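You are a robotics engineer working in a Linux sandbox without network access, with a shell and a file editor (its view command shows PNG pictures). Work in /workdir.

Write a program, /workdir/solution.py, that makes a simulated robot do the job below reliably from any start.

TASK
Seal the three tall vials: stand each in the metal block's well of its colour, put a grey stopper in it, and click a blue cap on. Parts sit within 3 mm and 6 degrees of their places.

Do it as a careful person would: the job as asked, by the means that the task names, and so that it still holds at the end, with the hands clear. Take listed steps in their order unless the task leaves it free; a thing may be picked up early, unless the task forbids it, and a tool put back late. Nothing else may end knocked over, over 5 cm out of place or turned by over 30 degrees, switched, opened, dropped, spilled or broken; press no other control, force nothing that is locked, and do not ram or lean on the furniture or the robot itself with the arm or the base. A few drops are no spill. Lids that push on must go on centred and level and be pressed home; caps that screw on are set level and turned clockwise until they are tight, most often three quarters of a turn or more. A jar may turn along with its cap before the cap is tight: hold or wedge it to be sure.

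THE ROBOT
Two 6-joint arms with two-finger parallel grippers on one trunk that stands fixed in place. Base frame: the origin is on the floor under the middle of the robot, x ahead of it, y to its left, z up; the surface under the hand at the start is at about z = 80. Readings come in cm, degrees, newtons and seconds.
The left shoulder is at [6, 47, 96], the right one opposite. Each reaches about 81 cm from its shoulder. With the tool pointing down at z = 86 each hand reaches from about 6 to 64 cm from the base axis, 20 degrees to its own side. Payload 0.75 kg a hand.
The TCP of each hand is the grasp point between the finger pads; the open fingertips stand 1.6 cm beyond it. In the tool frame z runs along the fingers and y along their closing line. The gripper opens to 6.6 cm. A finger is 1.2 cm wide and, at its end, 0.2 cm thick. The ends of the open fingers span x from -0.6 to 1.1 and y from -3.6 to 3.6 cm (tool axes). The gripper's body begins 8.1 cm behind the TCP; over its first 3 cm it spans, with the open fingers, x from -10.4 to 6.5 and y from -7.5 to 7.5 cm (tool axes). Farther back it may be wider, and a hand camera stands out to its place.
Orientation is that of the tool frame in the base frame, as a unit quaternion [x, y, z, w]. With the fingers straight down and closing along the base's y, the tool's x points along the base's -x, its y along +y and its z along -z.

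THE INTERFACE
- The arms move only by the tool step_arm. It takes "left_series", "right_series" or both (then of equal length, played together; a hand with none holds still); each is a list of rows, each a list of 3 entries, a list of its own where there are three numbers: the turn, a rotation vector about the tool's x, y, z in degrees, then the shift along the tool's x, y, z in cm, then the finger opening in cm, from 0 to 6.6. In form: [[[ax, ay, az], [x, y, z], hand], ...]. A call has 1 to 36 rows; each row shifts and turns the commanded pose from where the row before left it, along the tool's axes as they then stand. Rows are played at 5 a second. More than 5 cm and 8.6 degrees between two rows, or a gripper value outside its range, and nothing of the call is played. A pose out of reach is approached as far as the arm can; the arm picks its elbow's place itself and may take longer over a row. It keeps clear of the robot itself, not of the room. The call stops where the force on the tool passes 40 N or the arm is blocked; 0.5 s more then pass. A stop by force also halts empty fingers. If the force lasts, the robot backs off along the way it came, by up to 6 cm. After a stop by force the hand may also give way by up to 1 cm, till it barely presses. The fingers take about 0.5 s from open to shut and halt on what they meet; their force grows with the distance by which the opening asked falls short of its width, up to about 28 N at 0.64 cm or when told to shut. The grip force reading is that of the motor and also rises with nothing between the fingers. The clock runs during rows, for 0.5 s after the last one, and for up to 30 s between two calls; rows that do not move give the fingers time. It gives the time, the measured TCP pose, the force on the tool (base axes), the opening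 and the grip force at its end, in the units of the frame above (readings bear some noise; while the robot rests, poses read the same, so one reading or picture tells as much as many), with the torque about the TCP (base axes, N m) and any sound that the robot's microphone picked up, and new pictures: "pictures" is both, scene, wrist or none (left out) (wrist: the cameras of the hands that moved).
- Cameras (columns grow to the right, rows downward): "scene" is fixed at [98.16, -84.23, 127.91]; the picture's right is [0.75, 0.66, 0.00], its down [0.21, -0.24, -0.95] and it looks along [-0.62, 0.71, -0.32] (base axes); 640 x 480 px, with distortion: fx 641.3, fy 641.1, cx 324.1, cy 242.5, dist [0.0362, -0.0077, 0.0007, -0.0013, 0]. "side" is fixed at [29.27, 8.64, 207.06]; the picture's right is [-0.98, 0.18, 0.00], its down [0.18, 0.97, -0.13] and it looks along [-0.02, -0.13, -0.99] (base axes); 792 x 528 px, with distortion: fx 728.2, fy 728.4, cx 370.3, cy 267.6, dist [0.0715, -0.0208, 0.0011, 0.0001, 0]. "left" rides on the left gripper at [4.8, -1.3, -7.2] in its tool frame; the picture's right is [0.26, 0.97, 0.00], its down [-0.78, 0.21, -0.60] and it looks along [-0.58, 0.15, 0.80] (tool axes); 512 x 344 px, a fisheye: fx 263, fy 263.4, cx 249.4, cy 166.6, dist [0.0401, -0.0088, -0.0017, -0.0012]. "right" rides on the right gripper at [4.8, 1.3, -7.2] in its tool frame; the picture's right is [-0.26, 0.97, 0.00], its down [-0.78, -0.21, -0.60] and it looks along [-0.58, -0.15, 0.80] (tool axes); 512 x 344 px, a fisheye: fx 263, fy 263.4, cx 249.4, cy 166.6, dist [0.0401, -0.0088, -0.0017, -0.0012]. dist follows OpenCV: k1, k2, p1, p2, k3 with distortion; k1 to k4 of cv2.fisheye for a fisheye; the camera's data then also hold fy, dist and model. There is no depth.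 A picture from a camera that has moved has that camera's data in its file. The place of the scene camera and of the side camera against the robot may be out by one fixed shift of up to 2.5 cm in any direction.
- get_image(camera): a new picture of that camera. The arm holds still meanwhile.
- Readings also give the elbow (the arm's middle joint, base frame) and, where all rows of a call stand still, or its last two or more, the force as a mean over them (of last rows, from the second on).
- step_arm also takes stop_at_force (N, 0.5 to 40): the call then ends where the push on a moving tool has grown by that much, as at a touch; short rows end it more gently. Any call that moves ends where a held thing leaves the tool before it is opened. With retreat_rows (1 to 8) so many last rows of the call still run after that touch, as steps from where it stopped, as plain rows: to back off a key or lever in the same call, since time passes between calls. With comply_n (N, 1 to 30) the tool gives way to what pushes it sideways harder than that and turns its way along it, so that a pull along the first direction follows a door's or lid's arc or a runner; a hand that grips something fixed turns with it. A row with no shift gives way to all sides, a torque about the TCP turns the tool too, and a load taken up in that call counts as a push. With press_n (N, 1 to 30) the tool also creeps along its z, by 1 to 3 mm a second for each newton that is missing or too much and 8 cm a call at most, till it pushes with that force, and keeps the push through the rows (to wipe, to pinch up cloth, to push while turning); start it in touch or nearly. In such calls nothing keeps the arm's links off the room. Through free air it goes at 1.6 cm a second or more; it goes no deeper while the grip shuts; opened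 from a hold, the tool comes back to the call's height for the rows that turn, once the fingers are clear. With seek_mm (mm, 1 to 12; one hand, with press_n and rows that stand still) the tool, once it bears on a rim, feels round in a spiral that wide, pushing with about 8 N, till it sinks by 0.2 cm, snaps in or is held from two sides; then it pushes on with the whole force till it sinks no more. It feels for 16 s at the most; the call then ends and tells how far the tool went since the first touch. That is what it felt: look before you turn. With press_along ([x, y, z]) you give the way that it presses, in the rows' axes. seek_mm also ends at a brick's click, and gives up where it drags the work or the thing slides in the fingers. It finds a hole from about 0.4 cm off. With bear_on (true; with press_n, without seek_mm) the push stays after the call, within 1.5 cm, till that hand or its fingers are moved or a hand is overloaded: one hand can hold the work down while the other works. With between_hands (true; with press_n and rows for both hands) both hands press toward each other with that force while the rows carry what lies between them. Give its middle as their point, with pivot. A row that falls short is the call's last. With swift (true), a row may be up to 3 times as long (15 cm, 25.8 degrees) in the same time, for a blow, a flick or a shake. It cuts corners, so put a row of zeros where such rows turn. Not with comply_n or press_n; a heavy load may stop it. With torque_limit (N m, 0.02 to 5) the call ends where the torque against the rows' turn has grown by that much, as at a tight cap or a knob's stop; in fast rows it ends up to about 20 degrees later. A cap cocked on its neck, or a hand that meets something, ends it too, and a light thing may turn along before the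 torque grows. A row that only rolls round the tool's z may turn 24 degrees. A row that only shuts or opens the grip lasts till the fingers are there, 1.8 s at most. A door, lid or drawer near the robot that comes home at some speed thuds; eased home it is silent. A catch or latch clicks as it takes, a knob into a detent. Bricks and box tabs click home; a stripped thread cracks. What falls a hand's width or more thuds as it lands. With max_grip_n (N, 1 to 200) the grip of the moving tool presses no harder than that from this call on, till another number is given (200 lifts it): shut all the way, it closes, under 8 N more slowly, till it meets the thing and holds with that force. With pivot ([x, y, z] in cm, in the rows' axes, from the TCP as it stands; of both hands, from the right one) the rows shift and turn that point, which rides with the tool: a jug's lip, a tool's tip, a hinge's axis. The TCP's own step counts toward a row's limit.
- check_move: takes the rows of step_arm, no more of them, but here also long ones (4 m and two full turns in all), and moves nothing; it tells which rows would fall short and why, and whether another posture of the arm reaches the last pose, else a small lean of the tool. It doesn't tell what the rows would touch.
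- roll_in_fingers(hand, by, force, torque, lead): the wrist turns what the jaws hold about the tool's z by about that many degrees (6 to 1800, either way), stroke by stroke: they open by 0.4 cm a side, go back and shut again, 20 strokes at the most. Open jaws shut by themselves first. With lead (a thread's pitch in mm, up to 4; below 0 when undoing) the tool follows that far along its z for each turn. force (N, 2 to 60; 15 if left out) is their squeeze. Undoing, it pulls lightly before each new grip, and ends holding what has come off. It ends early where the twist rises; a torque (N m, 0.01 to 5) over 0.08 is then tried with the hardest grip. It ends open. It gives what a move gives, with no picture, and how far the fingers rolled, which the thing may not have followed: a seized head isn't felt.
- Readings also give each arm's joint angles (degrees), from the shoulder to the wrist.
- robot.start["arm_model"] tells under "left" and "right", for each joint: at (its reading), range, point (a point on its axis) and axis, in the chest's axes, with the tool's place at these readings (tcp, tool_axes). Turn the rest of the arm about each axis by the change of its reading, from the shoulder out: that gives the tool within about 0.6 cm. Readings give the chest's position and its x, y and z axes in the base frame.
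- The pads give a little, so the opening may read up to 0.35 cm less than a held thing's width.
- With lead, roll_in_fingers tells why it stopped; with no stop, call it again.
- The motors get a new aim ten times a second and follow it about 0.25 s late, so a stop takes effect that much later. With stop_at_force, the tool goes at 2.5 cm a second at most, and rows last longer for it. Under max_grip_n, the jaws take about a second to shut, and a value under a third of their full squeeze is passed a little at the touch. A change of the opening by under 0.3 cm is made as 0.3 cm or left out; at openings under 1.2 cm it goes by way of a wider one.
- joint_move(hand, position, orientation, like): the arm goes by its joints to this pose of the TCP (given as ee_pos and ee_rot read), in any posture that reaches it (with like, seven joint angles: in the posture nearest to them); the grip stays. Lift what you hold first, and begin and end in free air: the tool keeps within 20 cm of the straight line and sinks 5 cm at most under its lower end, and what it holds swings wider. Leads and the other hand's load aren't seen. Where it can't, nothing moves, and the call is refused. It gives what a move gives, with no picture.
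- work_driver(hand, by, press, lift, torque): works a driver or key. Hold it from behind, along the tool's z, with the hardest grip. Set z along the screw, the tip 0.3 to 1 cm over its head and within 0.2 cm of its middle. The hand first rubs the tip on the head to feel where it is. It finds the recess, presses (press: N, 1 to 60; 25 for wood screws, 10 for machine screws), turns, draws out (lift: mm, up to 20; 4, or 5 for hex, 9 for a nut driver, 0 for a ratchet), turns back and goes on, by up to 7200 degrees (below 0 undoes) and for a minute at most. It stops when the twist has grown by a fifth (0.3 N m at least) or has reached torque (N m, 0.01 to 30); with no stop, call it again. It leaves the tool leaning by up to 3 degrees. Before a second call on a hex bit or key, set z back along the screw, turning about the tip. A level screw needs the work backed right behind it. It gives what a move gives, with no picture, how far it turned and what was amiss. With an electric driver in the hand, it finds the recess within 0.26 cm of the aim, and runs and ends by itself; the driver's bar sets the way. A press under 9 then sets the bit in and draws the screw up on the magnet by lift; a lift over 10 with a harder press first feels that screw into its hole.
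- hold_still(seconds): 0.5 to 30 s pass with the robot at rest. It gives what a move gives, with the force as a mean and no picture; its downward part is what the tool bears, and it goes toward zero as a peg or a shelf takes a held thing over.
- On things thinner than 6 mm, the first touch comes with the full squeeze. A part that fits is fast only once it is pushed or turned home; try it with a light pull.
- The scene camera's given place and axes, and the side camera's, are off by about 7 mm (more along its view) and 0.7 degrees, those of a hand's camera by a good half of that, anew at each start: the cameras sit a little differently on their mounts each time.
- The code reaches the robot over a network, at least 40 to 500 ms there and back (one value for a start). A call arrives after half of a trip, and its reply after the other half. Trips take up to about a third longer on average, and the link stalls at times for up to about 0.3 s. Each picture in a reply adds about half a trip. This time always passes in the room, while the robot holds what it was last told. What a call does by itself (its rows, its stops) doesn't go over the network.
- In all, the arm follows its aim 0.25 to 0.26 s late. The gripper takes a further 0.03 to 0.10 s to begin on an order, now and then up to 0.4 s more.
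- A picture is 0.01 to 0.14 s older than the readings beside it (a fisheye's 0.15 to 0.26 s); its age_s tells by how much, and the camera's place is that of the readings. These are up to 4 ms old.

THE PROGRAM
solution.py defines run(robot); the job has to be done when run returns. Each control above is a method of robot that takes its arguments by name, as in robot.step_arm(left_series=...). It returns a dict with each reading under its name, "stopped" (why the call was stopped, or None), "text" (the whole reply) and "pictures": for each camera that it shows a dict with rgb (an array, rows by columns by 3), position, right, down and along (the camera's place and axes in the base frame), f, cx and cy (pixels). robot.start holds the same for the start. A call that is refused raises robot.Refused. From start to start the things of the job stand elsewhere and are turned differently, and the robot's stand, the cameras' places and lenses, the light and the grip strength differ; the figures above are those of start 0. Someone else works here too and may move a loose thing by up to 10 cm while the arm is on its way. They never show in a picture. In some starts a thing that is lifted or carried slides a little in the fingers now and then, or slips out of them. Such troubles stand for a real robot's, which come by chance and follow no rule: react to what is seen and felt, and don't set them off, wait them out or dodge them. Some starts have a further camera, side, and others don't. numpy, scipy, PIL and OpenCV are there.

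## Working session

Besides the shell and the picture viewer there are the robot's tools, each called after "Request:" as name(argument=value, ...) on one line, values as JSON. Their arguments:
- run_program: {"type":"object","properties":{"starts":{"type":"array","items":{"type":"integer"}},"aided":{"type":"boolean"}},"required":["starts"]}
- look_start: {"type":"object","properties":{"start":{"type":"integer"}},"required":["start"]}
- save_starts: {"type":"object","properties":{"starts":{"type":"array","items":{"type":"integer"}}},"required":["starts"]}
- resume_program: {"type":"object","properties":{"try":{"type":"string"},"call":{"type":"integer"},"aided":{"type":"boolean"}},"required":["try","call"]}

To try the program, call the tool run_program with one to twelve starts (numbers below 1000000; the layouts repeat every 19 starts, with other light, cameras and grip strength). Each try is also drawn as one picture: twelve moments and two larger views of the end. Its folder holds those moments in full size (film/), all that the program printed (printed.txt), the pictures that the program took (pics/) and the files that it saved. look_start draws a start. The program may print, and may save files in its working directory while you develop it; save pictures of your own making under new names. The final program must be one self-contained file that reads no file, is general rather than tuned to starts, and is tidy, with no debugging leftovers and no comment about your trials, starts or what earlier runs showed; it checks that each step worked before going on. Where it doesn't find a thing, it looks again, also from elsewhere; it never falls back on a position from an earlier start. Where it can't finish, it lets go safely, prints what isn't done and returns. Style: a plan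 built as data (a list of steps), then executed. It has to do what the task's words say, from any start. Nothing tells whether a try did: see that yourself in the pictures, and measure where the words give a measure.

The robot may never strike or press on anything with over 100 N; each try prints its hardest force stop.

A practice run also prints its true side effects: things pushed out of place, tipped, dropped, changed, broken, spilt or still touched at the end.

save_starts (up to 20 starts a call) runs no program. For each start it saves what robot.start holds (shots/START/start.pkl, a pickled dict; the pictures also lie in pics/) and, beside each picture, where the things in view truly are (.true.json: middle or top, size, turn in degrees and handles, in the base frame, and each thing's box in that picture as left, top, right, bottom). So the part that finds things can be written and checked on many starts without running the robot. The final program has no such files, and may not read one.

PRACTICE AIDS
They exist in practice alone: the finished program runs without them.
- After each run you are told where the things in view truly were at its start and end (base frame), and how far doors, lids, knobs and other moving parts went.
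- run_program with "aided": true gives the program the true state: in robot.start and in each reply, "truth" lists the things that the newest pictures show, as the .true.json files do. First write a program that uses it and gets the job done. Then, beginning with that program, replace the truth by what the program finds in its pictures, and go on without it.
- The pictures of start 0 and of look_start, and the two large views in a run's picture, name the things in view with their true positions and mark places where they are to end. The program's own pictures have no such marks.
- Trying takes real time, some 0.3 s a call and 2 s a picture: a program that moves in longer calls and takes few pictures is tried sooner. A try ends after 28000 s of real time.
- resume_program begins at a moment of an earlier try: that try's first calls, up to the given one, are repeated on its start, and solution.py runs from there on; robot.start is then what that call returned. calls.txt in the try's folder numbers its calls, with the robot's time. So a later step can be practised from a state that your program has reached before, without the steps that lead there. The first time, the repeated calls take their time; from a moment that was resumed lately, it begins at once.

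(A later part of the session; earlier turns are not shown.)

```bash
cd /workdir && cat src/f_room.py; sed -n 1,300p src/g_job.py
```

```text
# ---------------------------------------------------------------- room for the hand

SAFE = BENCH + 11.5         # nothing of the job reaches up to here
LEANS = (0, 10, 18, 25, 30, 35, 40, 45)
# The hand's lean to take a toppled stopper, and the lean that then stands it up; with the same
# lean for both it is only laid where there is more room.
TURNOVERS = ((-30, 30), (-22, 35), (-14, 38), (38, -22), (30, -25), (22, -30),
             (-10, -10), (-1, -1), (1, 1), (10, 10), (20, 20), (30, 30))


@dataclass(frozen=True)
class Part:
    """How a part is handled.  Heights are those of its point, over the bench."""
    radius: float
    pad: tuple              # a place on the finger pads through which its axis runs
    depth: float            # how far the fingertips reach below its point
    entry: float            # where it begins to enter its place
    seat: float             # where it ends


PARTS = {"vial": Part(1.15, (0.3, 0, 0.6), 0.5, 7.5, 5.55),
         "stopper": Part(0.96, (0.36, 0, 1.1), 0.45, 9.5, 8.67),
         "cap": Part(1.3, (0.36, 0, 1.1), 0.4, 9.6, 8.5)}


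@dataclass
class Solid:
    """An upright box, grown by a radius; with no box, a cylinder."""
    at: np.ndarray
    top: float
    radius: float = 0.0
    half: tuple = (0.0, 0.0)
    azimuth: float = 0.0

    def distance(self, points):
        axes = np.column_stack([level(self.azimuth), level(self.azimuth + 90)])
        out = np.abs((points - self.at) @ axes) - self.half
        side = np.linalg.norm(np.maximum(out, 0), axis=-1) + np.minimum(out.max(-1), 0)
        side, above = side - self.radius, points[..., 2] - self.top
        return np.where((side > 0) & (above > 0), np.hypot(side, above), np.maximum(side, above))


def row_solid(first, last, width, top):
    """The bar in which a row of holes runs from the first to the last."""
    return Solid((first + last) / 2, top, 0.0, (apart(first, last) / 2 + 2.4, width / 2),
                 azimuth_of(last - first))


def hand_points(opening):
    """Points on the fingers, the camera and the gripper's body, in the tool frame."""
    back = np.linspace(0, 9.6, 13)[:, None]
    edges = [TIP_FAR + FAR_EDGE * back, TIP_NEAR + [0.203, 0.1, -1] * back,
             TIP_BACK + NEAR_EDGE * back, TIP_FAR + [0, 0.25, 0] + [-0.362, 0.424, -1] * back]
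    blade = np.vstack(edges + [(a + b) / 2 for a, b in zip(edges, edges[1:] + edges[:1])])
    body = [[x, y, -8.1] for x in np.linspace(-10.4, 6.5, 10) for y in np.linspace(-7.5, 7.5, 9)]
    camera = [[x, y, -6.3] for x in (3.5, 5.0, 6.5) for y in np.linspace(-3, 3, 5)]
    return np.vstack([*both_fingers(blade, opening), body, camera])


def grasp_point(kind, lean):
    """Where the point of an upright part lies in the frame of a tool that leans so."""
    part, up = PARTS[kind], leaning(0, lean).T @ UP
    lowest = min(TIP_NEAR @ up, TIP_FAR @ up)
    return part.pad + up * (lowest + part.depth - part.pad @ up)


def opening_for(kind):
    return 2 * PARTS[kind].radius + 1.5


@dataclass
class Stance:
    """How a hand stands to a place, and where its TCP waits above it."""
    arm: Arm
    lean: float
    R: np.ndarray
    hover: np.ndarray
    cost: float

    def lookouts(self, preview, body, steepest):
        """Up to three places near the hover from which the camera has the freest view of the
        body's points, looking no more steeply down than `steepest` degrees off the plumb."""
        clear = cv2.distanceTransform(np.pad(1 - preview.hidden, 1), cv2.DIST_L2, 3)

        def cost(place):
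            free = preview.sample(clear, preview.project(body - place)[None] + 1).clip(max=15)
            ray = body.mean(0) - place - preview.c
            return (0.35 * np.linalg.norm(ray) + 0.2 * apart(place, self.hover) - free.mean()
                    + 0.5 * max(steepest - angle(ray, -UP), 0))

        ring = [self.hover + level(a) * r for r in (3, 5, 7, 9, 11) for a in range(0, 360, 15)]
        places = [x for x in ring if self.arm.stretch(x, self.R) <= EASY_REACH]
        used = []
        for place in sorted([self.hover] + places, key=cost):
            if (len(used) < 3 and all(apart(place, other) > 5 for other in used)
                    and self.arm.reaches(place, self.R)):
                used.append(place)
                yield place


def best_stance(arm, kind, lean, low, rise, solids, axis=UP):
    """The roomiest way for this arm to bring a part's point straight down by `rise` to `low`.
    The fingers close square to the part's axis."""
    point, shape, part = grasp_point(kind, lean), SHAPES[kind], PARTS[kind]
    hand = hand_points(opening_for(kind))
    load = cylinder(point, leaning(0, lean).T @ UP, part.radius, shape.foot, shape.top)
    sightline = np.linspace(point, arm.camera[0], 8)
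    near = [solid for solid in solids if solid.distance(low) < 15]
    climb = SAFE + shape.foot - low[2]
    options = []
    along = (azimuth_of(-lean * axis) - arm.bearing(low) + 180) % 360 - 180
    for twist in range(-90, 91, 10) if axis is UP else [along]:
        R = leaning(arm.bearing(low) + twist, lean)
        bottom = low - R @ point
        top = bottom + UP * rise
        stretch = max(arm.stretch(bottom, R), arm.stretch(top, R))
        if stretch > EASY_REACH:
            continue
        hover = arm.drawn_in(bottom + UP * max(climb, rise), R)
        way = np.linspace(top, hover, 5)[:-1]
        points = np.vstack([np.vstack([hand, sightline]) @ R.T + p for p in (bottom, *way[::2])]
                           + [load @ R.T + p for p in way])
        room = min([2.5] + [solid.distance(points).min() for solid in near])
        if room > 0.25:
            cost = (0.8 * (2.5 - room) ** 2 + 2 * max(1 - room, 0) ** 2 / room + (twist / 90) ** 2
                    + (max(stretch - 55, 0) / 3) ** 2 + (lean / 28) ** 2)
            options.append((Stance(arm, lean, R, hover, cost), bottom))
    for stance, bottom in sorted(options, key=lambda option: option[0].cost)[:8]:
        if all(arm.reaches(p, stance.R) for p in (bottom, stance.hover)):
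            return stance
    return None


# ---------------------------------------------------------------- the job

# Where the left hand looks from: x, y, height over the bench, azimuth and lean.
TOUR = [(22, 42, 24, -20, -5), (20, 24, 24, 0, -5), (18, 6, 23, -20, 0), (26, -2, 20, -60, 10),
        (32, 4, 17, -10, 20), (40, 2, 17, -80, 25), (42, 10, 15, -45, 35), (48, 18, 19, -110, 10),
        (38, 16, 16, -40, 0), (30, 22, 15, 10, 25), (28, 16, 16, -110, 15), (44, 34, 20, -100, 0),
        (32, 30, 22, 30, -10)]
STRAY = 14.0                # how far out of the job's area a part may have been moved
HANDOVER_COST = 5.0
IN_WELL = {"vial": "band", "stopper": "flange", "cap": "cap"}       # what shows of a seated part
OFFSETS = np.array([[x, y, 0] for x in range(-9, 10) for y in range(-9, 10)]) * 0.05
ATTEMPTS = 6


@dataclass
class Load:
    """A part in the fingers; places and directions are in the tool frame."""
    arm: Arm
    kind: str
    colour: str
    lean: float
    point: np.ndarray
    axis: np.ndarray
    width: float
    origin: np.ndarray          # where it stood on the bench
    fit: np.ndarray = None      # where the last picture put it
    sure: bool = False          # whether the latest picture showed it
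    failures: int = 0

    @property
    def foot(self):
        return self.point - self.axis * SHAPES[self.kind].foot


class Job:
    """What is known of the bench, and the steps of the job."""

    def __init__(self, robot):
        self.survey = Survey()
        self.arms = [Arm(robot, hand, self.survey) for hand in HANDS]
        self.wells, self.area, self.load = None, None, None
        self.filled = {colour: [] for colour in COLOURS}
        self.released = set()       # (kind, colour) of parts let go at a well, but not seen seated
        self.doubted = set()        # and of those that were set down to be gripped afresh
        self.clicked = set()        # the wells at which a cap was heard to snap

    # ------------------------------------------------------------ looking

    def use(self, arm):
        """Get the other arm out of this one's way."""
        for other in self.arms:
            if other is not arm:
                other.park(other.polar(*other.pose())[4:] if self.holds(other) else np.zeros(3))

    def holds(self, arm):
        return self.load is not None and self.load.arm is arm

    @staticmethod
    def tour(arm):
        return [(np.array([x, y * arm.side, BENCH + z]), leaning(azimuth * arm.side, lean))
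                for x, y, z, azimuth, lean in TOUR]

    def calibrate(self):
        """Look at the bench from many sides, to learn the arms' errors and what stands where."""
        for arm in self.arms:
            self.use(arm)
            fingers_found = False
            for p, R in self.tour(arm):
                arm.sweep(p, R, pace=4.0)
                fingers_found = fingers_found or arm.find_fingers()
                self.survey.learn(arm.look())
        self.survey.rebuild()
        self.find_block(np.array([45.0, 0.0, BENCH]))
        self.mark_out()

    def mark_out(self):
        """The job's area is the hull round the wells and the surest three parts of each kind."""
        parts = [m.at for kind in PARTS for m in self.survey.standing(kind)[:3] if m.belief > 2]
        self.area = cv2.convexHull(np.float32(parts + list(self.wells.values()))[:, :2].copy())

    def amid(self, at, margin):
        return cv2.pointPolygonTest(self.area, (float(at[0]), float(at[1])), True) > -margin

    def hide_load(self, arm, picture, p, R):
        if self.holds(arm):
            load, shape = self.load, SHAPES[self.load.kind]
            picture.hide(cylinder(p + R @ load.point, R @ load.axis,
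                                  PARTS[load.kind].radius + 0.1, shape.foot, shape.top))

    def look(self, arm):
        view = arm.look()
        if self.holds(arm):
            self.watch_load(view.picture)
        self.hide_load(arm, view.picture, *arm.pose())
        return view

    def observe(self, view, toppled=False):
        seated = [colour for colour, parts in self.filled.items() if parts]
        self.survey.update(view, seated, toppled)

    def search(self, name, found, near):
        """Unless the thing is known, look from five places or more, beginning with those that
        show `near` best."""
        def remoteness(place):
            arm, (p, R) = place
            return (apart(arm.chain.shoulder, near),
                    apart(p + (R[:, 2] - 0.3 * R[:, 0]) * (p[2] - BENCH), near))

        places = [(arm, pose) for arm in self.arms if not self.holds(arm)
                  for pose in self.tour(arm)]
        for count, (arm, pose) in enumerate(sorted(places, key=remoteness)):
            if not 0 < count < 5 and found():
                return
            self.use(arm)
            arm.sweep(*pose, opening=6.6, pace=4.0)
            self.observe(arm.look(), toppled=name == "stopper")
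        if not found():
            raise Trouble(f"the {name} is nowhere to be seen")

    def find_block(self, near):
        self.search("block", self.survey.wells, near)
        self.wells = self.survey.wells()

    def loose(self, kind, colour):
        """The parts that would do for this well: seen more than once, and not far afield."""
        marks = [m for m in self.survey.standing(kind, colour if kind == "vial" else None)
                 if m.belief > 1 and self.amid(m.at, STRAY)]
        return marks[:1 if kind == "vial" else sum(kind not in x for x in self.filled.values())]

    def solids(self, without=None, later=False):
        """What the hand has to keep clear of, but for one mark or the vial in one well; with
        `later`, once all the vials are in the block."""
        tall = [colour for colour, parts in self.filled.items() if parts or later]
        solids = [Solid(m.at, m.at[2] + SHAPES[kind].top, part.radius)
                  for kind, part in PARTS.items() for m in self.survey.standing(kind)
                  if m is not without and (m.belief > 1 or len(m.rays) > 2 or m.colour in HUES)
                  and m.colour not in tall]
        for kind, width in (("small hole", 4.0), ("large hole", 5.0)):
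            holes = [m.at for m in self.survey.standing(kind) if m.belief > 1.5]
            solids += [row_solid(a, b, width, a[2]) for a, b in combinations(holes, 2)
                       if min(abs(apart(a, b) - PITCH * n) for n in (1, 2)) < 0.5]
        first, middle, last = self.wells.values()
        solids.append(Solid(middle, middle[2], 0.0, np.array(BLOCK_SIZE[:2]) / 2,
                            azimuth_of(last - first)))
        return solids + [Solid(self.wells[colour], BENCH + 9.2, 1.3)
                         for colour in tall if colour != without]

    # ------------------------------------------------------------ choosing

    def seat(self, kind, colour):
        return np.r_[self.wells[colour][:2], BENCH + PARTS[kind].seat]

    def stance_at_bench(self, arm, lean, kind, at, mark=None, later=False, axis=UP):
        solids = self.solids(mark, later)
        return best_stance(arm, kind, lean, at, SHAPES[kind].top + 1.7, solids, axis)

    def stance_at_well(self, arm, lean, kind, colour):
        rise = PARTS[kind].entry - PARTS[kind].seat + 1.3
        return best_stance(arm, kind, lean, self.seat(kind, colour), rise, self.solids(colour))

    def stances(self, stance_at, *where):
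        """A stance for each arm and lean that has one."""
        stances = {(arm, lean): stance_at(arm, lean, *where) for arm in self.arms for lean in LEANS}
        return {key: stance for key, stance in stances.items() if stance}

    @staticmethod
    def cheapest(takes, leaves):
        """The cost of the best way to carry a part without turning it over, and how to take it."""
        ways = [(takes[key].cost + leaves[key].cost, takes[key]) for key in takes if key in leaves]
        return min(ways, key=lambda way: way[0], default=(np.inf, None))

    def choose(self, kind, colour):
        """Which part to take and how, and where to set it down first if it can't go straight."""
        marks = self.loose(kind, colour)
        wanting = [colour] + [c for c in COLOURS if c != colour and kind not in self.filled[c]]
        takes = [self.stances(self.stance_at_bench, kind, m.at, m) for m in marks]
        leaves = [self.stances(self.stance_at_well, kind, c) for c in wanting[:len(marks)]]
        costs = [[min(self.cheapest(t, l)[0], 40) for t in takes] for l in leaves]
        best = linear_sum_assignment(costs)[1][0]
        cost, stance = self.cheapest(takes[best], leaves[0])
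        spot = None
        for place in self.free_spots(kind, marks[best]) if cost > HANDOVER_COST else ():
            there = self.stances(self.stance_at_bench, kind, place, marks[best])
            first, take = self.cheapest(takes[best], there)
            total = first + self.cheapest(there, leaves[0])[0] + HANDOVER_COST
            if total < cost:
                cost, stance, spot = total, take, place
        if stance is None:
            marks[best].belief = 1      # it has to be seen again
            raise Trouble(f"there is no room to bring a {kind} to the {colour} well")
        return marks[best], stance, spot

    def free_spots(self, kind, mark=None):
        """A few empty places amid the things of the job, where both arms reach well."""
        grid = [np.array([x, y, BENCH]) for x in range(20, 60, 2) for y in range(-30, 31, 2)
                if self.amid((x, y), 1.0)]
        solids = self.solids(mark)
        room = np.min([solid.distance(np.array(grid)) for solid in solids], axis=0).clip(max=6)
        far = [max(apart(x, arm.chain.shoulder) for arm in self.arms) for x in grid]
        spots = []
        for i in np.argsort(0.3 * np.maximum(far, 57) - room):
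            if room[i] > 3 and len(spots) < 4 and all(apart(grid[i], x) > 5 for x in spots):
                spots.append(grid[i] + UP * SHAPES[kind].height)
        return spots

    # ------------------------------------------------------------ handling

    def rise(self, arm):
        """Take the hand, and its load, straight up out of the way of everything."""
        p, R = arm.pose()
        lowest = min(arm.at(TIP_NEAR)[2], arm.at(TIP_FAR)[2])
        if self.holds(arm):
            lowest = min(lowest, arm.at(self.load.point)[2] - SHAPES[self.load.kind].foot)
        if lowest < SAFE - 0.7:
            if lowest < SAFE - 4:
                arm.step(arm.drawn_in(p + UP * 3.5, R), np.zeros(3))
            arm.step(arm.drawn_in(p + UP * (SAFE - lowest), R), np.zeros(3), pace=1.5)

    def overlook(self, stance, body, sight, opening=None, steepest=25):
        """Look at a body from one lookout after another, till `sight` finds what it expects."""
        arm = stance.arm
        self.use(arm)
        preview = arm.preview(stance.R, opening or arm.width)
        self.hide_load(arm, preview, np.zeros(3), stance.R)
        for lookout in stance.lookouts(preview, body, steepest):
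            arm.sweep(lookout, stance.R, opening)
            view = self.look(arm)
            self.observe(view)
            if sight(view):
                return True
        return False

    @staticmethod
    def close_in(stance, target, point):
        stance.arm.sweep(stance.hover, stance.R)
        stance.arm.step(target, point, pace=1.5)

    def take(self, mark, stance, axis=UP):
        """Pick a part up from the bench."""
        arm, kind, fix = stance.arm, mark.kind, Fix(mark.at)
        point = grasp_point(kind, stance.lean)
        axes = [UP] if axis is UP else turn(np.outer(np.radians(range(-12, 13, 4)), UP)) @ axis

        def sight(view):
            fits = [view.picture.sight(kind, mark.colour, fix.at, x) for x in axes]
            fit = max(filter(None, fits), key=lambda fit: fit.agreement, default=None)
            if fit:
                fix.add(view.picture, fit)
            return fit is not None

        there = self.overlook(stance, cylinder(mark.at, UP, 1.5, 1.0, 1.0), sight,
                              opening_for(kind), 33 if kind == "vial" else 12)
        if there:
            stance = self.stance_at_bench(arm, stance.lean, kind, fix.at, mark, axis=axis)
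            if stance is None:
                raise Trouble(f"something has come in the way of the {kind}")
            self.close_in(stance, fix.at + UP * (SHAPES[kind].top + 1.7), point)
            view = arm.look()
            there = sight(view) or view.picture.shows(kind, fix.at) < 0.5
        if there:
            arm.step(fix.at + UP * 1.0, point)
            there = sight(arm.look())
        if not there:
            mark.gone = True
            raise Trouble(f"the {kind} is no longer there")
        arm.settle(fix.at, point, 0.2)
        if np.linalg.norm(arm.at(point) - fix.at) > 0.4:
            raise Trouble(f"the fingers don't get round the {kind}")
        arm.grip(0.0)
        p, R = arm.pose()
        mark.gone = True
        if not -0.4 < arm.width - 2 * PARTS[kind].radius < 0.1:
            arm.grip(opening_for(kind))
            raise Trouble(f"the fingers have missed the {kind}")
        self.load = Load(arm, kind, mark.colour, stance.lean, (fix.at - p) @ R * [1, 0, 1],
                         unit(axis @ R * [1, 0, 1]), arm.width, fix.at)
        self.look(arm)
        self.rise(arm)

    def feel_load(self):
        """Tell from the fingers' opening whether the load is still there."""
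        load = self.load
        if load and load.arm.width < load.width - 0.6:
            self.load = None
            place = load.arm.at(load.point)
            self.survey.marks.append(Mark(load.kind, load.colour, place, gone=True))
            raise Trouble(f"the {load.kind} has slipped out of the fingers")

    def watch_load(self, picture):
        """Follow the load where it slides in the fingers."""
        self.feel_load()
        load, (p, R) = self.load, self.load.arm.pose()
        last = load.point if load.fit is None else load.fit
        fits = (picture.sight(load.kind, load.colour, p + R @ guess, R @ load.axis)
                for guess in (last, grasp_point(load.kind, load.lean), last - 0.6 * load.axis))
        fit = next(filter(None, fits), None)
        load.sure = fit is not None
        if fit is None:
```

```bash
cd /workdir && sed -n 300,600p src/g_job.py; cat dev/trace.py dev/shim.py dev/fake.py
```

```text
        if fit is None:
            return
        seen = (fit.centre - p) @ R
        ray = unit(seen - load.arm.camera[0])
        shift = seen - load.point
        shift -= ray * (ray @ shift)        # a fit tells the bearing better than the distance
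        if load.fit is not None:
            shift = load.axis * (shift @ load.axis) / (1 - (ray @ load.axis) ** 2)
        if load.kind != "vial" and fit.agreement > 0.85:
            shift += (seen - load.point - shift) / 2
        load.point, load.fit = load.point + shift * [1, 0, 1], seen

    def let_go(self):
        load, self.load = self.load, None
        load.arm.grip(opening_for(load.kind))
        load.arm.step(load.arm.at(load.point) + UP * 1.2, load.point)

    def set_down(self, spot=None):
        """Stand the load on the bench, at this spot, else where it came from or at any free one."""
        load = self.load
        arm = load.arm
        spots = [load.origin] + self.free_spots(load.kind) if spot is None else [spot]
        ways = [(self.stance_at_bench(arm, load.lean, load.kind, spot), spot) for spot in spots]
        stance, spot = next((way for way in ways if way[0]), (None, None))
        if stance is None:
            raise Trouble(f"there is no room to set the {load.kind} down")
        self.overlook(stance, cylinder(spot, UP, 3.0, SHAPES[load.kind].foot, 0), bool)
        if self.stance_at_bench(arm, load.lean, load.kind, spot) is None:
            raise Trouble(f"something has come in the way of the {load.kind}")
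        self.close_in(stance, spot + UP * 1.5, load.point)
        self.look(arm)
        arm.lower(spot - UP * 0.15, load.point)
        place = np.r_[arm.at(load.point)[:2], BENCH + SHAPES[load.kind].height]
        self.survey.marks.append(Mark(load.kind, load.colour, place, belief=4, late=True))
        self.let_go()
        self.rise(arm)

    def lie_of(self, mark, stance):
        """The axis of a stopper, from how its outline fits in the views from three lookouts."""
        views = []
        self.overlook(stance, cylinder(mark.at, UP, 1.5, 1.0, 1.0), views.append, 6.6, 12)

        def score(axis):
            fits = [view.picture.sight(mark.kind, mark.colour, mark.at, axis) for view in views]
            return sum(fit.agreement - fit.scatter / 2 for fit in fits if fit)

        return max([UP] + TOPPLED, key=lambda axis: score(axis) + 0.1 * (axis is UP))

    def stand_up(self, mark, axis):
        """Take a toppled stopper by its flange, tip the hand over and set it down upright."""
        mark.at, ways = np.r_[mark.at[:2], BENCH + PARTS[mark.kind].radius], []
        for arm, (before, after) in product(self.arms, TURNOVERS):
            take = self.stance_at_bench(arm, before, mark.kind, mark.at, mark, axis=axis)
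            for spot in self.free_spots(mark.kind, mark) if take else ():
                if leave := self.stance_at_bench(arm, after, mark.kind, spot, mark):
                    ways.append(((before == after, take.cost + leave.cost), take, after, spot))
        if not ways:
            raise Trouble("there is no room to stand a toppled stopper up")
        take, lean, spot = min(ways, key=lambda way: way[0])[1:]
        self.take(mark, take, axis)
        self.load.lean, self.load.failures = lean, 2
        self.set_down(spot)

    # ------------------------------------------------------------ at the wells

    @staticmethod
    def over(well, height):
        """The point on the well's axis at this height over the bench."""
        return well + UP * (height - SHAPES["ring"].height)

    def sight_seated(self, picture, kind, colour, well):
        """The fit of a part that sits in its place at this well, or None."""
        seat = self.over(well, PARTS[kind].seat)
        fit = picture.sight(IN_WELL[kind], TINT_OF.get(kind, colour), seat)
        if fit and (kind != "stopper" or picture.opaque(fit.centre + UP * SHAPES[kind].top)):
            return fit
        return None

    def sight_well(self, view, colour, fix):
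        """Tell from the ring, and from what stands in it, where the well's axis is.  False if
        the view belies the fix or, for a new fix, fails to bear it out."""
        picture, count = view.picture, fix.count
        shown, fit = picture.shows("ring", fix.at), picture.sight("ring", colour, fix.at)
        if fit:
            fix.add(picture, fit)
        for kind in self.filled[colour]:
            if kind != "vial" and fix.count == count:
                break       # grey edges alone are no proof
            seat = self.over(fix.at, PARTS[kind].seat)
            shown = max(shown, picture.shows(IN_WELL[kind], seat))
            fit = self.sight_seated(picture, kind, colour, fix.at)
            if fit:
                fix.add(picture, fit, fix.at - seat)
        return fix.count > count or count > 0 and shown < 0.5

    def lose_block(self, arm, colour):
        """Forget where the block was, and look for it."""
        self.rise(arm)
        for mark in self.survey.marks:
            mark.gone |= mark.kind in WELL_SIGNS
        self.find_block(self.wells[colour])
        raise Trouble("the block has been moved")

    def feel_in(self, well):
        """Let the load down into its place.  Where it lands on the rim, try the likeliest
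        place beside those that have been tried."""
        load = self.load
        arm, part, drop = load.arm, PARTS[load.kind], SHAPES[load.kind].foot
        odds = np.exp(-np.linalg.norm(OFFSETS, axis=1) / 0.12)
        caught = np.linalg.norm(OFFSETS - OFFSETS[:, None], axis=2) < 0.16
        for _ in range(4):
            aim = well + OFFSETS[np.argmax(caught @ odds)]
            arm.settle(self.over(aim, part.entry + 0.2 - drop), load.foot, 0.11)
            z = arm.lower(self.over(aim, part.seat - 0.4 - drop), load.foot)
            if z < self.over(well, part.seat + 0.55 - drop)[2]:
                return
            tried = arm.at(load.foot)
            odds[np.linalg.norm((well + OFFSETS - tried)[:, :2], axis=1) < 0.16] *= 0.15
            arm.step(np.r_[tried[:2], self.over(well, part.entry + 1.0 - drop)[2]], load.foot)
            self.look(arm)
        raise Trouble(f"the {load.kind} doesn't go in")

    def insert(self, colour):
        """Put the load in its place at this well."""
        load = self.load
        arm, kind, part = load.arm, load.kind, PARTS[load.kind]
        fix = Fix(self.wells[colour])

        def stance_now():
            stance = self.stance_at_well(arm, load.lean, kind, colour)
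            if stance is None:
                load.failures += 2
                raise Trouble(f"the {colour} well has to be reached in another way")
            return stance

        def sight(view):
            return self.sight_well(view, colour, fix)

        stance = stance_now()
        there = self.overlook(stance, cylinder(fix.at, UP, 2, 0, 6 * (kind != "vial")), sight)
        if there:
            self.close_in(stance_now(), self.over(fix.at, part.entry + 1.7), load.point)
            there = sight(self.look(arm))
        if there:
            arm.step(self.over(fix.at, part.entry + 1.0 - SHAPES[kind].foot), load.foot)
            there = sight(self.look(arm))
        if not there:
            self.lose_block(arm, colour)
        self.wells[colour] = np.r_[fix.at[:2], self.wells[colour][2]]
        load.failures += 1
        if not load.sure and (kind, colour) not in self.doubted:
            self.doubted.add((kind, colour))
            load.failures += 2
            raise Trouble(f"the {kind} isn't seen to sit straight in the fingers")
        arm.heard = ""
        self.feel_in(fix.at)
        if kind == "cap":
            arm.press(self.over(fix.at, part.seat - 0.45), load.point, 22.0)
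        if "snap" in arm.heard:
            self.clicked.add(colour)
        elif not sight(self.look(arm)):
            self.lose_block(arm, colour)
        elif kind == "cap" and not (load.sure and apart(arm.at(load.point), fix.at) < 0.25):
            raise Trouble("the cap has gone on askew")
        self.released.add((kind, colour))
        self.let_go()
        arm.step(self.over(fix.at, part.seat + 2.2), load.point)
        fit = self.sight_seated(arm.look().picture, kind, colour, fix.at)
        self.rise(arm)
        if fit is None or fit.agreement < 0.7 and kind == "stopper":
            raise Trouble(f"the {kind} isn't seen to sit in its place")
        if kind == "cap" and colour not in self.clicked:
            raise Trouble("the cap hasn't clicked")

    def tamp(self, stance, kind, well):
        """Press a stopper or a cap home with the fingertips; whether it is home."""
        arm, top = stance.arm, self.over(well, PARTS[kind].seat + SHAPES[kind].top)
        tip = TIP_NEAR if stance.lean else (TIP_NEAR + TIP_FAR) / 2
        arm.sweep(stance.hover, stance.R, opening=1.25)
        arm.step(top + UP * 2.0, tip)
        arm.settle(top + UP * 1.0, tip, 0.2)
        arm.heard = ""
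        arm.lower(top - UP * 0.5, tip)
        arm.press(top - UP * 0.4, tip, 32.0 if kind == "cap" else 9.0)
        miss = abs(arm.at(tip)[2] - top[2])
        home = "snap" in arm.heard or miss < (0.15 if kind == "cap" else 0.35)
        arm.step(top + UP * 1.5, tip)
        self.rise(arm)
        return home

    def make_good(self, kind, colour):
        """Go back to a part that was let go at this well; whether it is seated in the end."""
        stances = self.stances(self.stance_at_well, kind, colour).values()
        if not stances:
            raise Trouble(f"the {colour} well is out of reach")
        stance, fix = min(stances, key=lambda stance: stance.cost), Fix(self.wells[colour])

        def found(sight):
            return self.overlook(stance, cylinder(fix.at, UP, 2, 0, 6), sight, 6.6)

        if not found(lambda view: self.sight_well(view, colour, fix)):
            self.lose_block(stance.arm, colour)
        home = kind == "vial" or kind == "cap" and colour in self.clicked
        return ((home or self.tamp(stance, kind, fix.at))
                and found(lambda view: self.sight_seated(view.picture, kind, colour, fix.at)))

    # ------------------------------------------------------------ the steps

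    def bring_forward(self, kind):
        """Move those parts to a free spot that would be out of reach behind the vials."""
        for mark in self.loose(kind, None):
            if self.load or self.stances(self.stance_at_bench, kind, mark.at, mark, True):
                continue
            takes = self.stances(self.stance_at_bench, kind, mark.at, mark)
            for spot in self.free_spots(kind, mark):
                there = self.stances(self.stance_at_bench, kind, spot, mark, True)
                if stance := self.cheapest(takes, there)[1]:
                    self.take(mark, stance)
                    self.set_down(spot)
                    break

    def fetch(self, kind, colour):
        """Get a part for this well into the fingers, by way of the bench where it has to be."""
        for _ in range(4):
            lost = [m.at for m in self.survey.marks if m.kind == kind and m.gone]
            self.search(kind, lambda: self.loose(kind, colour), (lost or [self.wells[colour]])[-1])
            mark, stance, spot = self.choose(kind, colour)
            axis = self.lie_of(mark, stance) if kind == "stopper" and mark.late else UP
            if axis is not UP:
                self.stand_up(mark, axis)
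                continue
            self.take(mark, stance)
            self.released.discard((kind, colour))
            if spot is None:
                return
            self.set_down(spot)
        raise Trouble(f"the {kind} doesn't come to hand")

    def bring(self, kind, colour):
        """Bring a part of this kind to its place at the well of this colour."""
        load, released = self.load, (kind, colour) in self.released
        if load and (load.failures > 1 or released
                     or (load.kind, load.colour) != (kind, TINT_OF.get(kind, colour))):
            self.set_down()
        if not (released and self.make_good(kind, colour)):
            if self.load is None:
                self.fetch(kind, colour)
            self.insert(colour)
        self.filled[colour].append(kind)

    def attempt(self, step, *arguments):
        """Run a step; if it goes wrong, say so and get the hands out of the way."""
        try:
            step(*arguments)
            return True
        except Trouble as trouble:
            print(trouble)
        for action, *about in [(self.feel_load,)] + [(self.rise, arm) for arm in self.arms]:
            try:
                action(*about)
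            except Trouble as trouble:
                print(trouble)
        return False

    def insist(self, step, *arguments):
        return any(self.attempt(step, *arguments) for _ in range(3))

    def execute(self, plan):
        """Work through the plan in its order; a step that keeps failing lets its like go first."""
        kinds, tries = list(PARTS), dict.fromkeys(plan, 0)
        while due := [(kind, colour) for kind, colour in plan if tries[kind, colour] < ATTEMPTS
                      and len(self.filled[colour]) == kinds.index(kind)]:
            step = min(due, key=lambda step: (kinds.index(step[0]), tries[step] // 3))
            tries[step] += 1
            self.attempt(self.bring, *step)

    def withdraw(self):
        """Leave the hands empty and clear of the work."""
        if self.load:
            self.set_down()
        for arm in self.arms:
            arm.park()


def run(robot):
    job = Job(robot)
    if job.insist(job.calibrate):
        farthest_first = sorted(COLOURS, key=lambda colour: -min(
            apart(job.wells[colour], arm.chain.shoulder) for arm in job.arms))
        plan = [(kind, colour) for kind in PARTS for colour in farthest_first]
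        for kind in ("stopper", "cap"):
            job.insist(job.bring_forward, kind)
        job.execute(plan)
    job.insist(job.withdraw)
    for colour, parts in job.filled.items():
        for kind in list(PARTS)[len(parts):]:
            print(f"not done: the {kind} at the {colour} well")
import traceback
_run=run; RB=[None]
NAME={'stopper':'rubber','flange':'rubber','cap':'snap','ring':'block'}
def tname(kind,colour): return NAME.get(kind) or dict(red='wood',green='cork',yellow='resin')[colour]
def true_of(kind,colour,near):
    t=RB[0].find(tname(kind,colour),near)
    if not t: return None
    c=np.array(t['centre'])
    if kind=='ring': c=c+level(t['yaw'])*5.6*(COLOURS.index(colour)-1)+UP*1.4
    else: c=c+UP*{'vial':.95,'band':.95,'stopper':.47,'flange':.47,'cap':0}[kind]
    return c,t.get('tilt')
def wrap(cls,name,before=None,after=None):
    f=getattr(cls,name)
    def g(self,*a,**k):
        if before: before(self,*a,**k)
        r=f(self,*a,**k)
        if after: after(self,r,*a,**k)
        return r
    setattr(cls,name,g)
def sdesc(s): return s and f'{s.arm.hand} lean {s.lean} twist {s.arm.polar(s.hover,s.R)[3]:.0f} cost {s.cost:.1f}'
wrap(Job,'bring',before=lambda j,*a:log('=== bring',*a))
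wrap(Job,'lie_of',after=lambda j,r,m,s:log('== lie_of',m.at,r,true_of('stopper','grey',m.at)))
wrap(Job,'take',before=lambda j,m,s,*a:log('== take',m.kind,m.colour,m.at,sdesc(s)))
wrap(Job,'overlook',before=lambda j,s,*a:log('= overlook',sdesc(s)))
wrap(Job,'insert',before=lambda j,c:log('== insert',c))
wrap(Job,'set_down',before=lambda j,s=None:log('== set_down',s))
wrap(Job,'make_good',before=lambda j,*a:log('== make_good',*a),after=lambda j,r,*a:log('= made good',r))
wrap(Job,'tamp',before=lambda j,*a:log('== tamp'),after=lambda j,r,*a:log('= tamped',r))
wrap(Job,'feel_in',before=lambda j,w:log('= feel_in',j.load.kind))
wrap(Job,'let_go',before=lambda j:log('= let_go at',j.load.arm.at(j.load.point)))
def _fix(f,r,pic,fit,offset=0):
    t=true_of(fit.kind,fit.colour,fit.centre)
    log('  fix',fit.kind,f.at,'fit-fix',fit.centre+offset-f.at,'%.2f %.2f %.2f'%(fit.support,fit.agreement,fit.scatter),'fix-true',t and (f.at-offset-t[0],t[1]))
wrap(Fix,'add',after=_fix)
def _wl(j,r,pic):
    l=j.load; x=l.arm.at(l.point); t=true_of(l.kind,l.colour,x)
    log('  load',l.kind,l.point,'seen',l.fit if l.sure else 'UNSEEN','at',x,'axis',l.arm.pose()[1]@l.axis,'w',l.arm.width,'at-true',t and (x-t[0],t[1]))
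wrap(Job,'watch_load',after=_wl)
wrap(Arm,'settle',after=lambda a,r,t,p,*x:log('  settled',a.at(p)-t))
wrap(Arm,'lower',after=lambda a,r,t,p,**k:log('  lowered',a.at(p)-t,a.push,k and 'in' or ''))
wrap(Arm,'press',before=lambda a,t,p,*x:log('  press from',a.at(p)-t),after=lambda a,r,t,p,*x:log('  pressed',a.at(p)-t,a.heard))
wrap(Arm,'step',after=lambda a,r,t,p,**k:log('  stepped',a.at(p)-t))
REC=[]
def _sight(pic,r,kind,colour,at,axis=UP): REC.append(dict(n=RB[0].n,c=pic.c,R=pic.R,hidden=np.packbits(pic.hidden),kind=kind,colour=colour,at=at,axis=axis,ok=r is not None,true=true_of(kind,colour,at)))
wrap(Picture,'sight',after=_sight)
def _cal(j,r):
    for m in sorted(j.survey.marks,key=lambda m:m.kind):
        if m.belief>0: log('  mark',m.kind,m.colour,m.at[:2],len(m.rays),m.belief)
    log('  wells',j.wells)
    for a in j.arms: log('  err',np.degrees(j.survey.error[a.hand][:13]),j.survey.error[a.hand][13:],a.camera[0])
wrap(Job,'calibrate',after=_cal)
_ti=Trouble.__init__
def _t(self,*a): _ti(self,*a); log('!!! TROUBLE',*a)
Trouble.__init__=_t
def run(robot):
    robot=RB[0]=Spy(robot)
    try: _run(robot)
    except Exception: log(traceback.format_exc()); print(traceback.format_exc()[-600:])
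    finally: robot.save(); pickle.dump(REC,open('sights.pkl','wb'))
# development wrapper: logs every call, keeps replies
import pickle, time, numpy as np
np.set_printoptions(suppress=True,precision=2,linewidth=200)
def log(*a):
    with open('log.txt','a') as f: print(*a,file=f)
class Spy:
    def __init__(s,robot):
        s._r=robot; s.start=robot.start; s.Refused=robot.Refused; s.n=0; s.truth=robot.start.get('truth'); s.LOG=[('start',{},robot.start)]
    def __getattr__(s,name):
        f=getattr(s._r,name)
        def call(**kw):
            r=f(**kw); s.n+=1; s.LOG.append((name,kw,r))
            if r.get('truth'): s.truth=r['truth']
            h='left' if 'left_series' in kw or kw.get('hand')=='left' else 'right'
            lines=[l for l in r['text'].split('\n') if l and not l.split(':')[0] in r and 'joints allow' not in l and 'mean force' not in l]
            if h+'_ee_pos' in r: log(f'#{s.n}',name[:4],h[0],len(kw.get(h+'_series',[])),'P' if r.get('pictures') else '',r[h+'_ee_pos'],'F',r[h+'_contact_force'],'w',r[h+'_width'],r[h+'_grip_force'],'t',r['clock'],r['stopped'] or '',r.get('heard') or '',lines or '')
            return r
        return call
    def save(s): pickle.dump(s.LOG,open('log.pkl','wb'))
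    def find(s,name,near=None):
        T=[t for t in s.truth or [] if name in t['name']]
        if near is not None: T.sort(key=lambda t:np.linalg.norm(np.array(t['centre'][:2])-near[:2]))
        return T[0] if T else None
# practice only: makes the program believe that things stand elsewhere (as if they had been moved)
G=np.random.default_rng(int.from_bytes(__import__('os').urandom(4),'little')); DONE=set()
def _shift():
    return level(G.uniform(0,360))*G.uniform(1.0,10)
_choose=Job.choose
def choose(j,kind,colour):
    if (kind,colour) not in DONE and G.random()<PMOVE:
        mark=_choose(j,kind,colour)[0]; old=mark.at
        for _ in range(20):
            x=old+_shift()
            if x[0]>20 and min(s.distance(np.r_[x[:2],BENCH]) for s in j.solids(mark))>2.5:
                mark.at=x
                try: r=_choose(j,kind,colour)
                except Trouble: r=None
                if r and r[0] is mark:
                    log('FAKE move',kind,old,'believed',x); DONE.add((kind,colour)); return r
                mark.at=old
    DONE.add((kind,colour))
    return _choose(j,kind,colour)
Job.choose=choose
_insert=Job.insert
def insert(j,colour):
    key=('b',j.load.kind,colour)
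    if key not in DONE and G.random()<PBLOCK:
        old=dict(j.wells); mid=old['green']
        for _ in range(20):
            d=_shift(); Q=turn(UP*G.uniform(-.25,.25)); f=lambda x: mid+d+Q@(x-mid)
            j.wells={c:f(x) for c,x in old.items()}
            if j.stance_at_well(j.load.arm,j.load.lean,j.load.kind,colour):
                for m in j.survey.marks:
                    if m.kind in WELL_SIGNS: m.at=f(m.at)
                log('FAKE block',d); break
            j.wells=old
    DONE.add(key)
    return _insert(j,colour)
Job.insert=insert
PMOVE,PBLOCK=.35,.25
```

```bash
cd /workdir && cp -r src src_v5 && cat src/*.py > solution.py && python3 -m py_compile solution.py && awk 'length>100{print FILENAME": "FNR": "length}' src/*.py; python3 -m pyflakes solution.py 2>&1 | head; du -sh runs; df -h /workdir | tail -1
```

```text
src/b_vision.py: 21: 101
python3.13: No module named pyflakes
9.8G	runs
/dev/vda        252G   12G   70G  14% /
```

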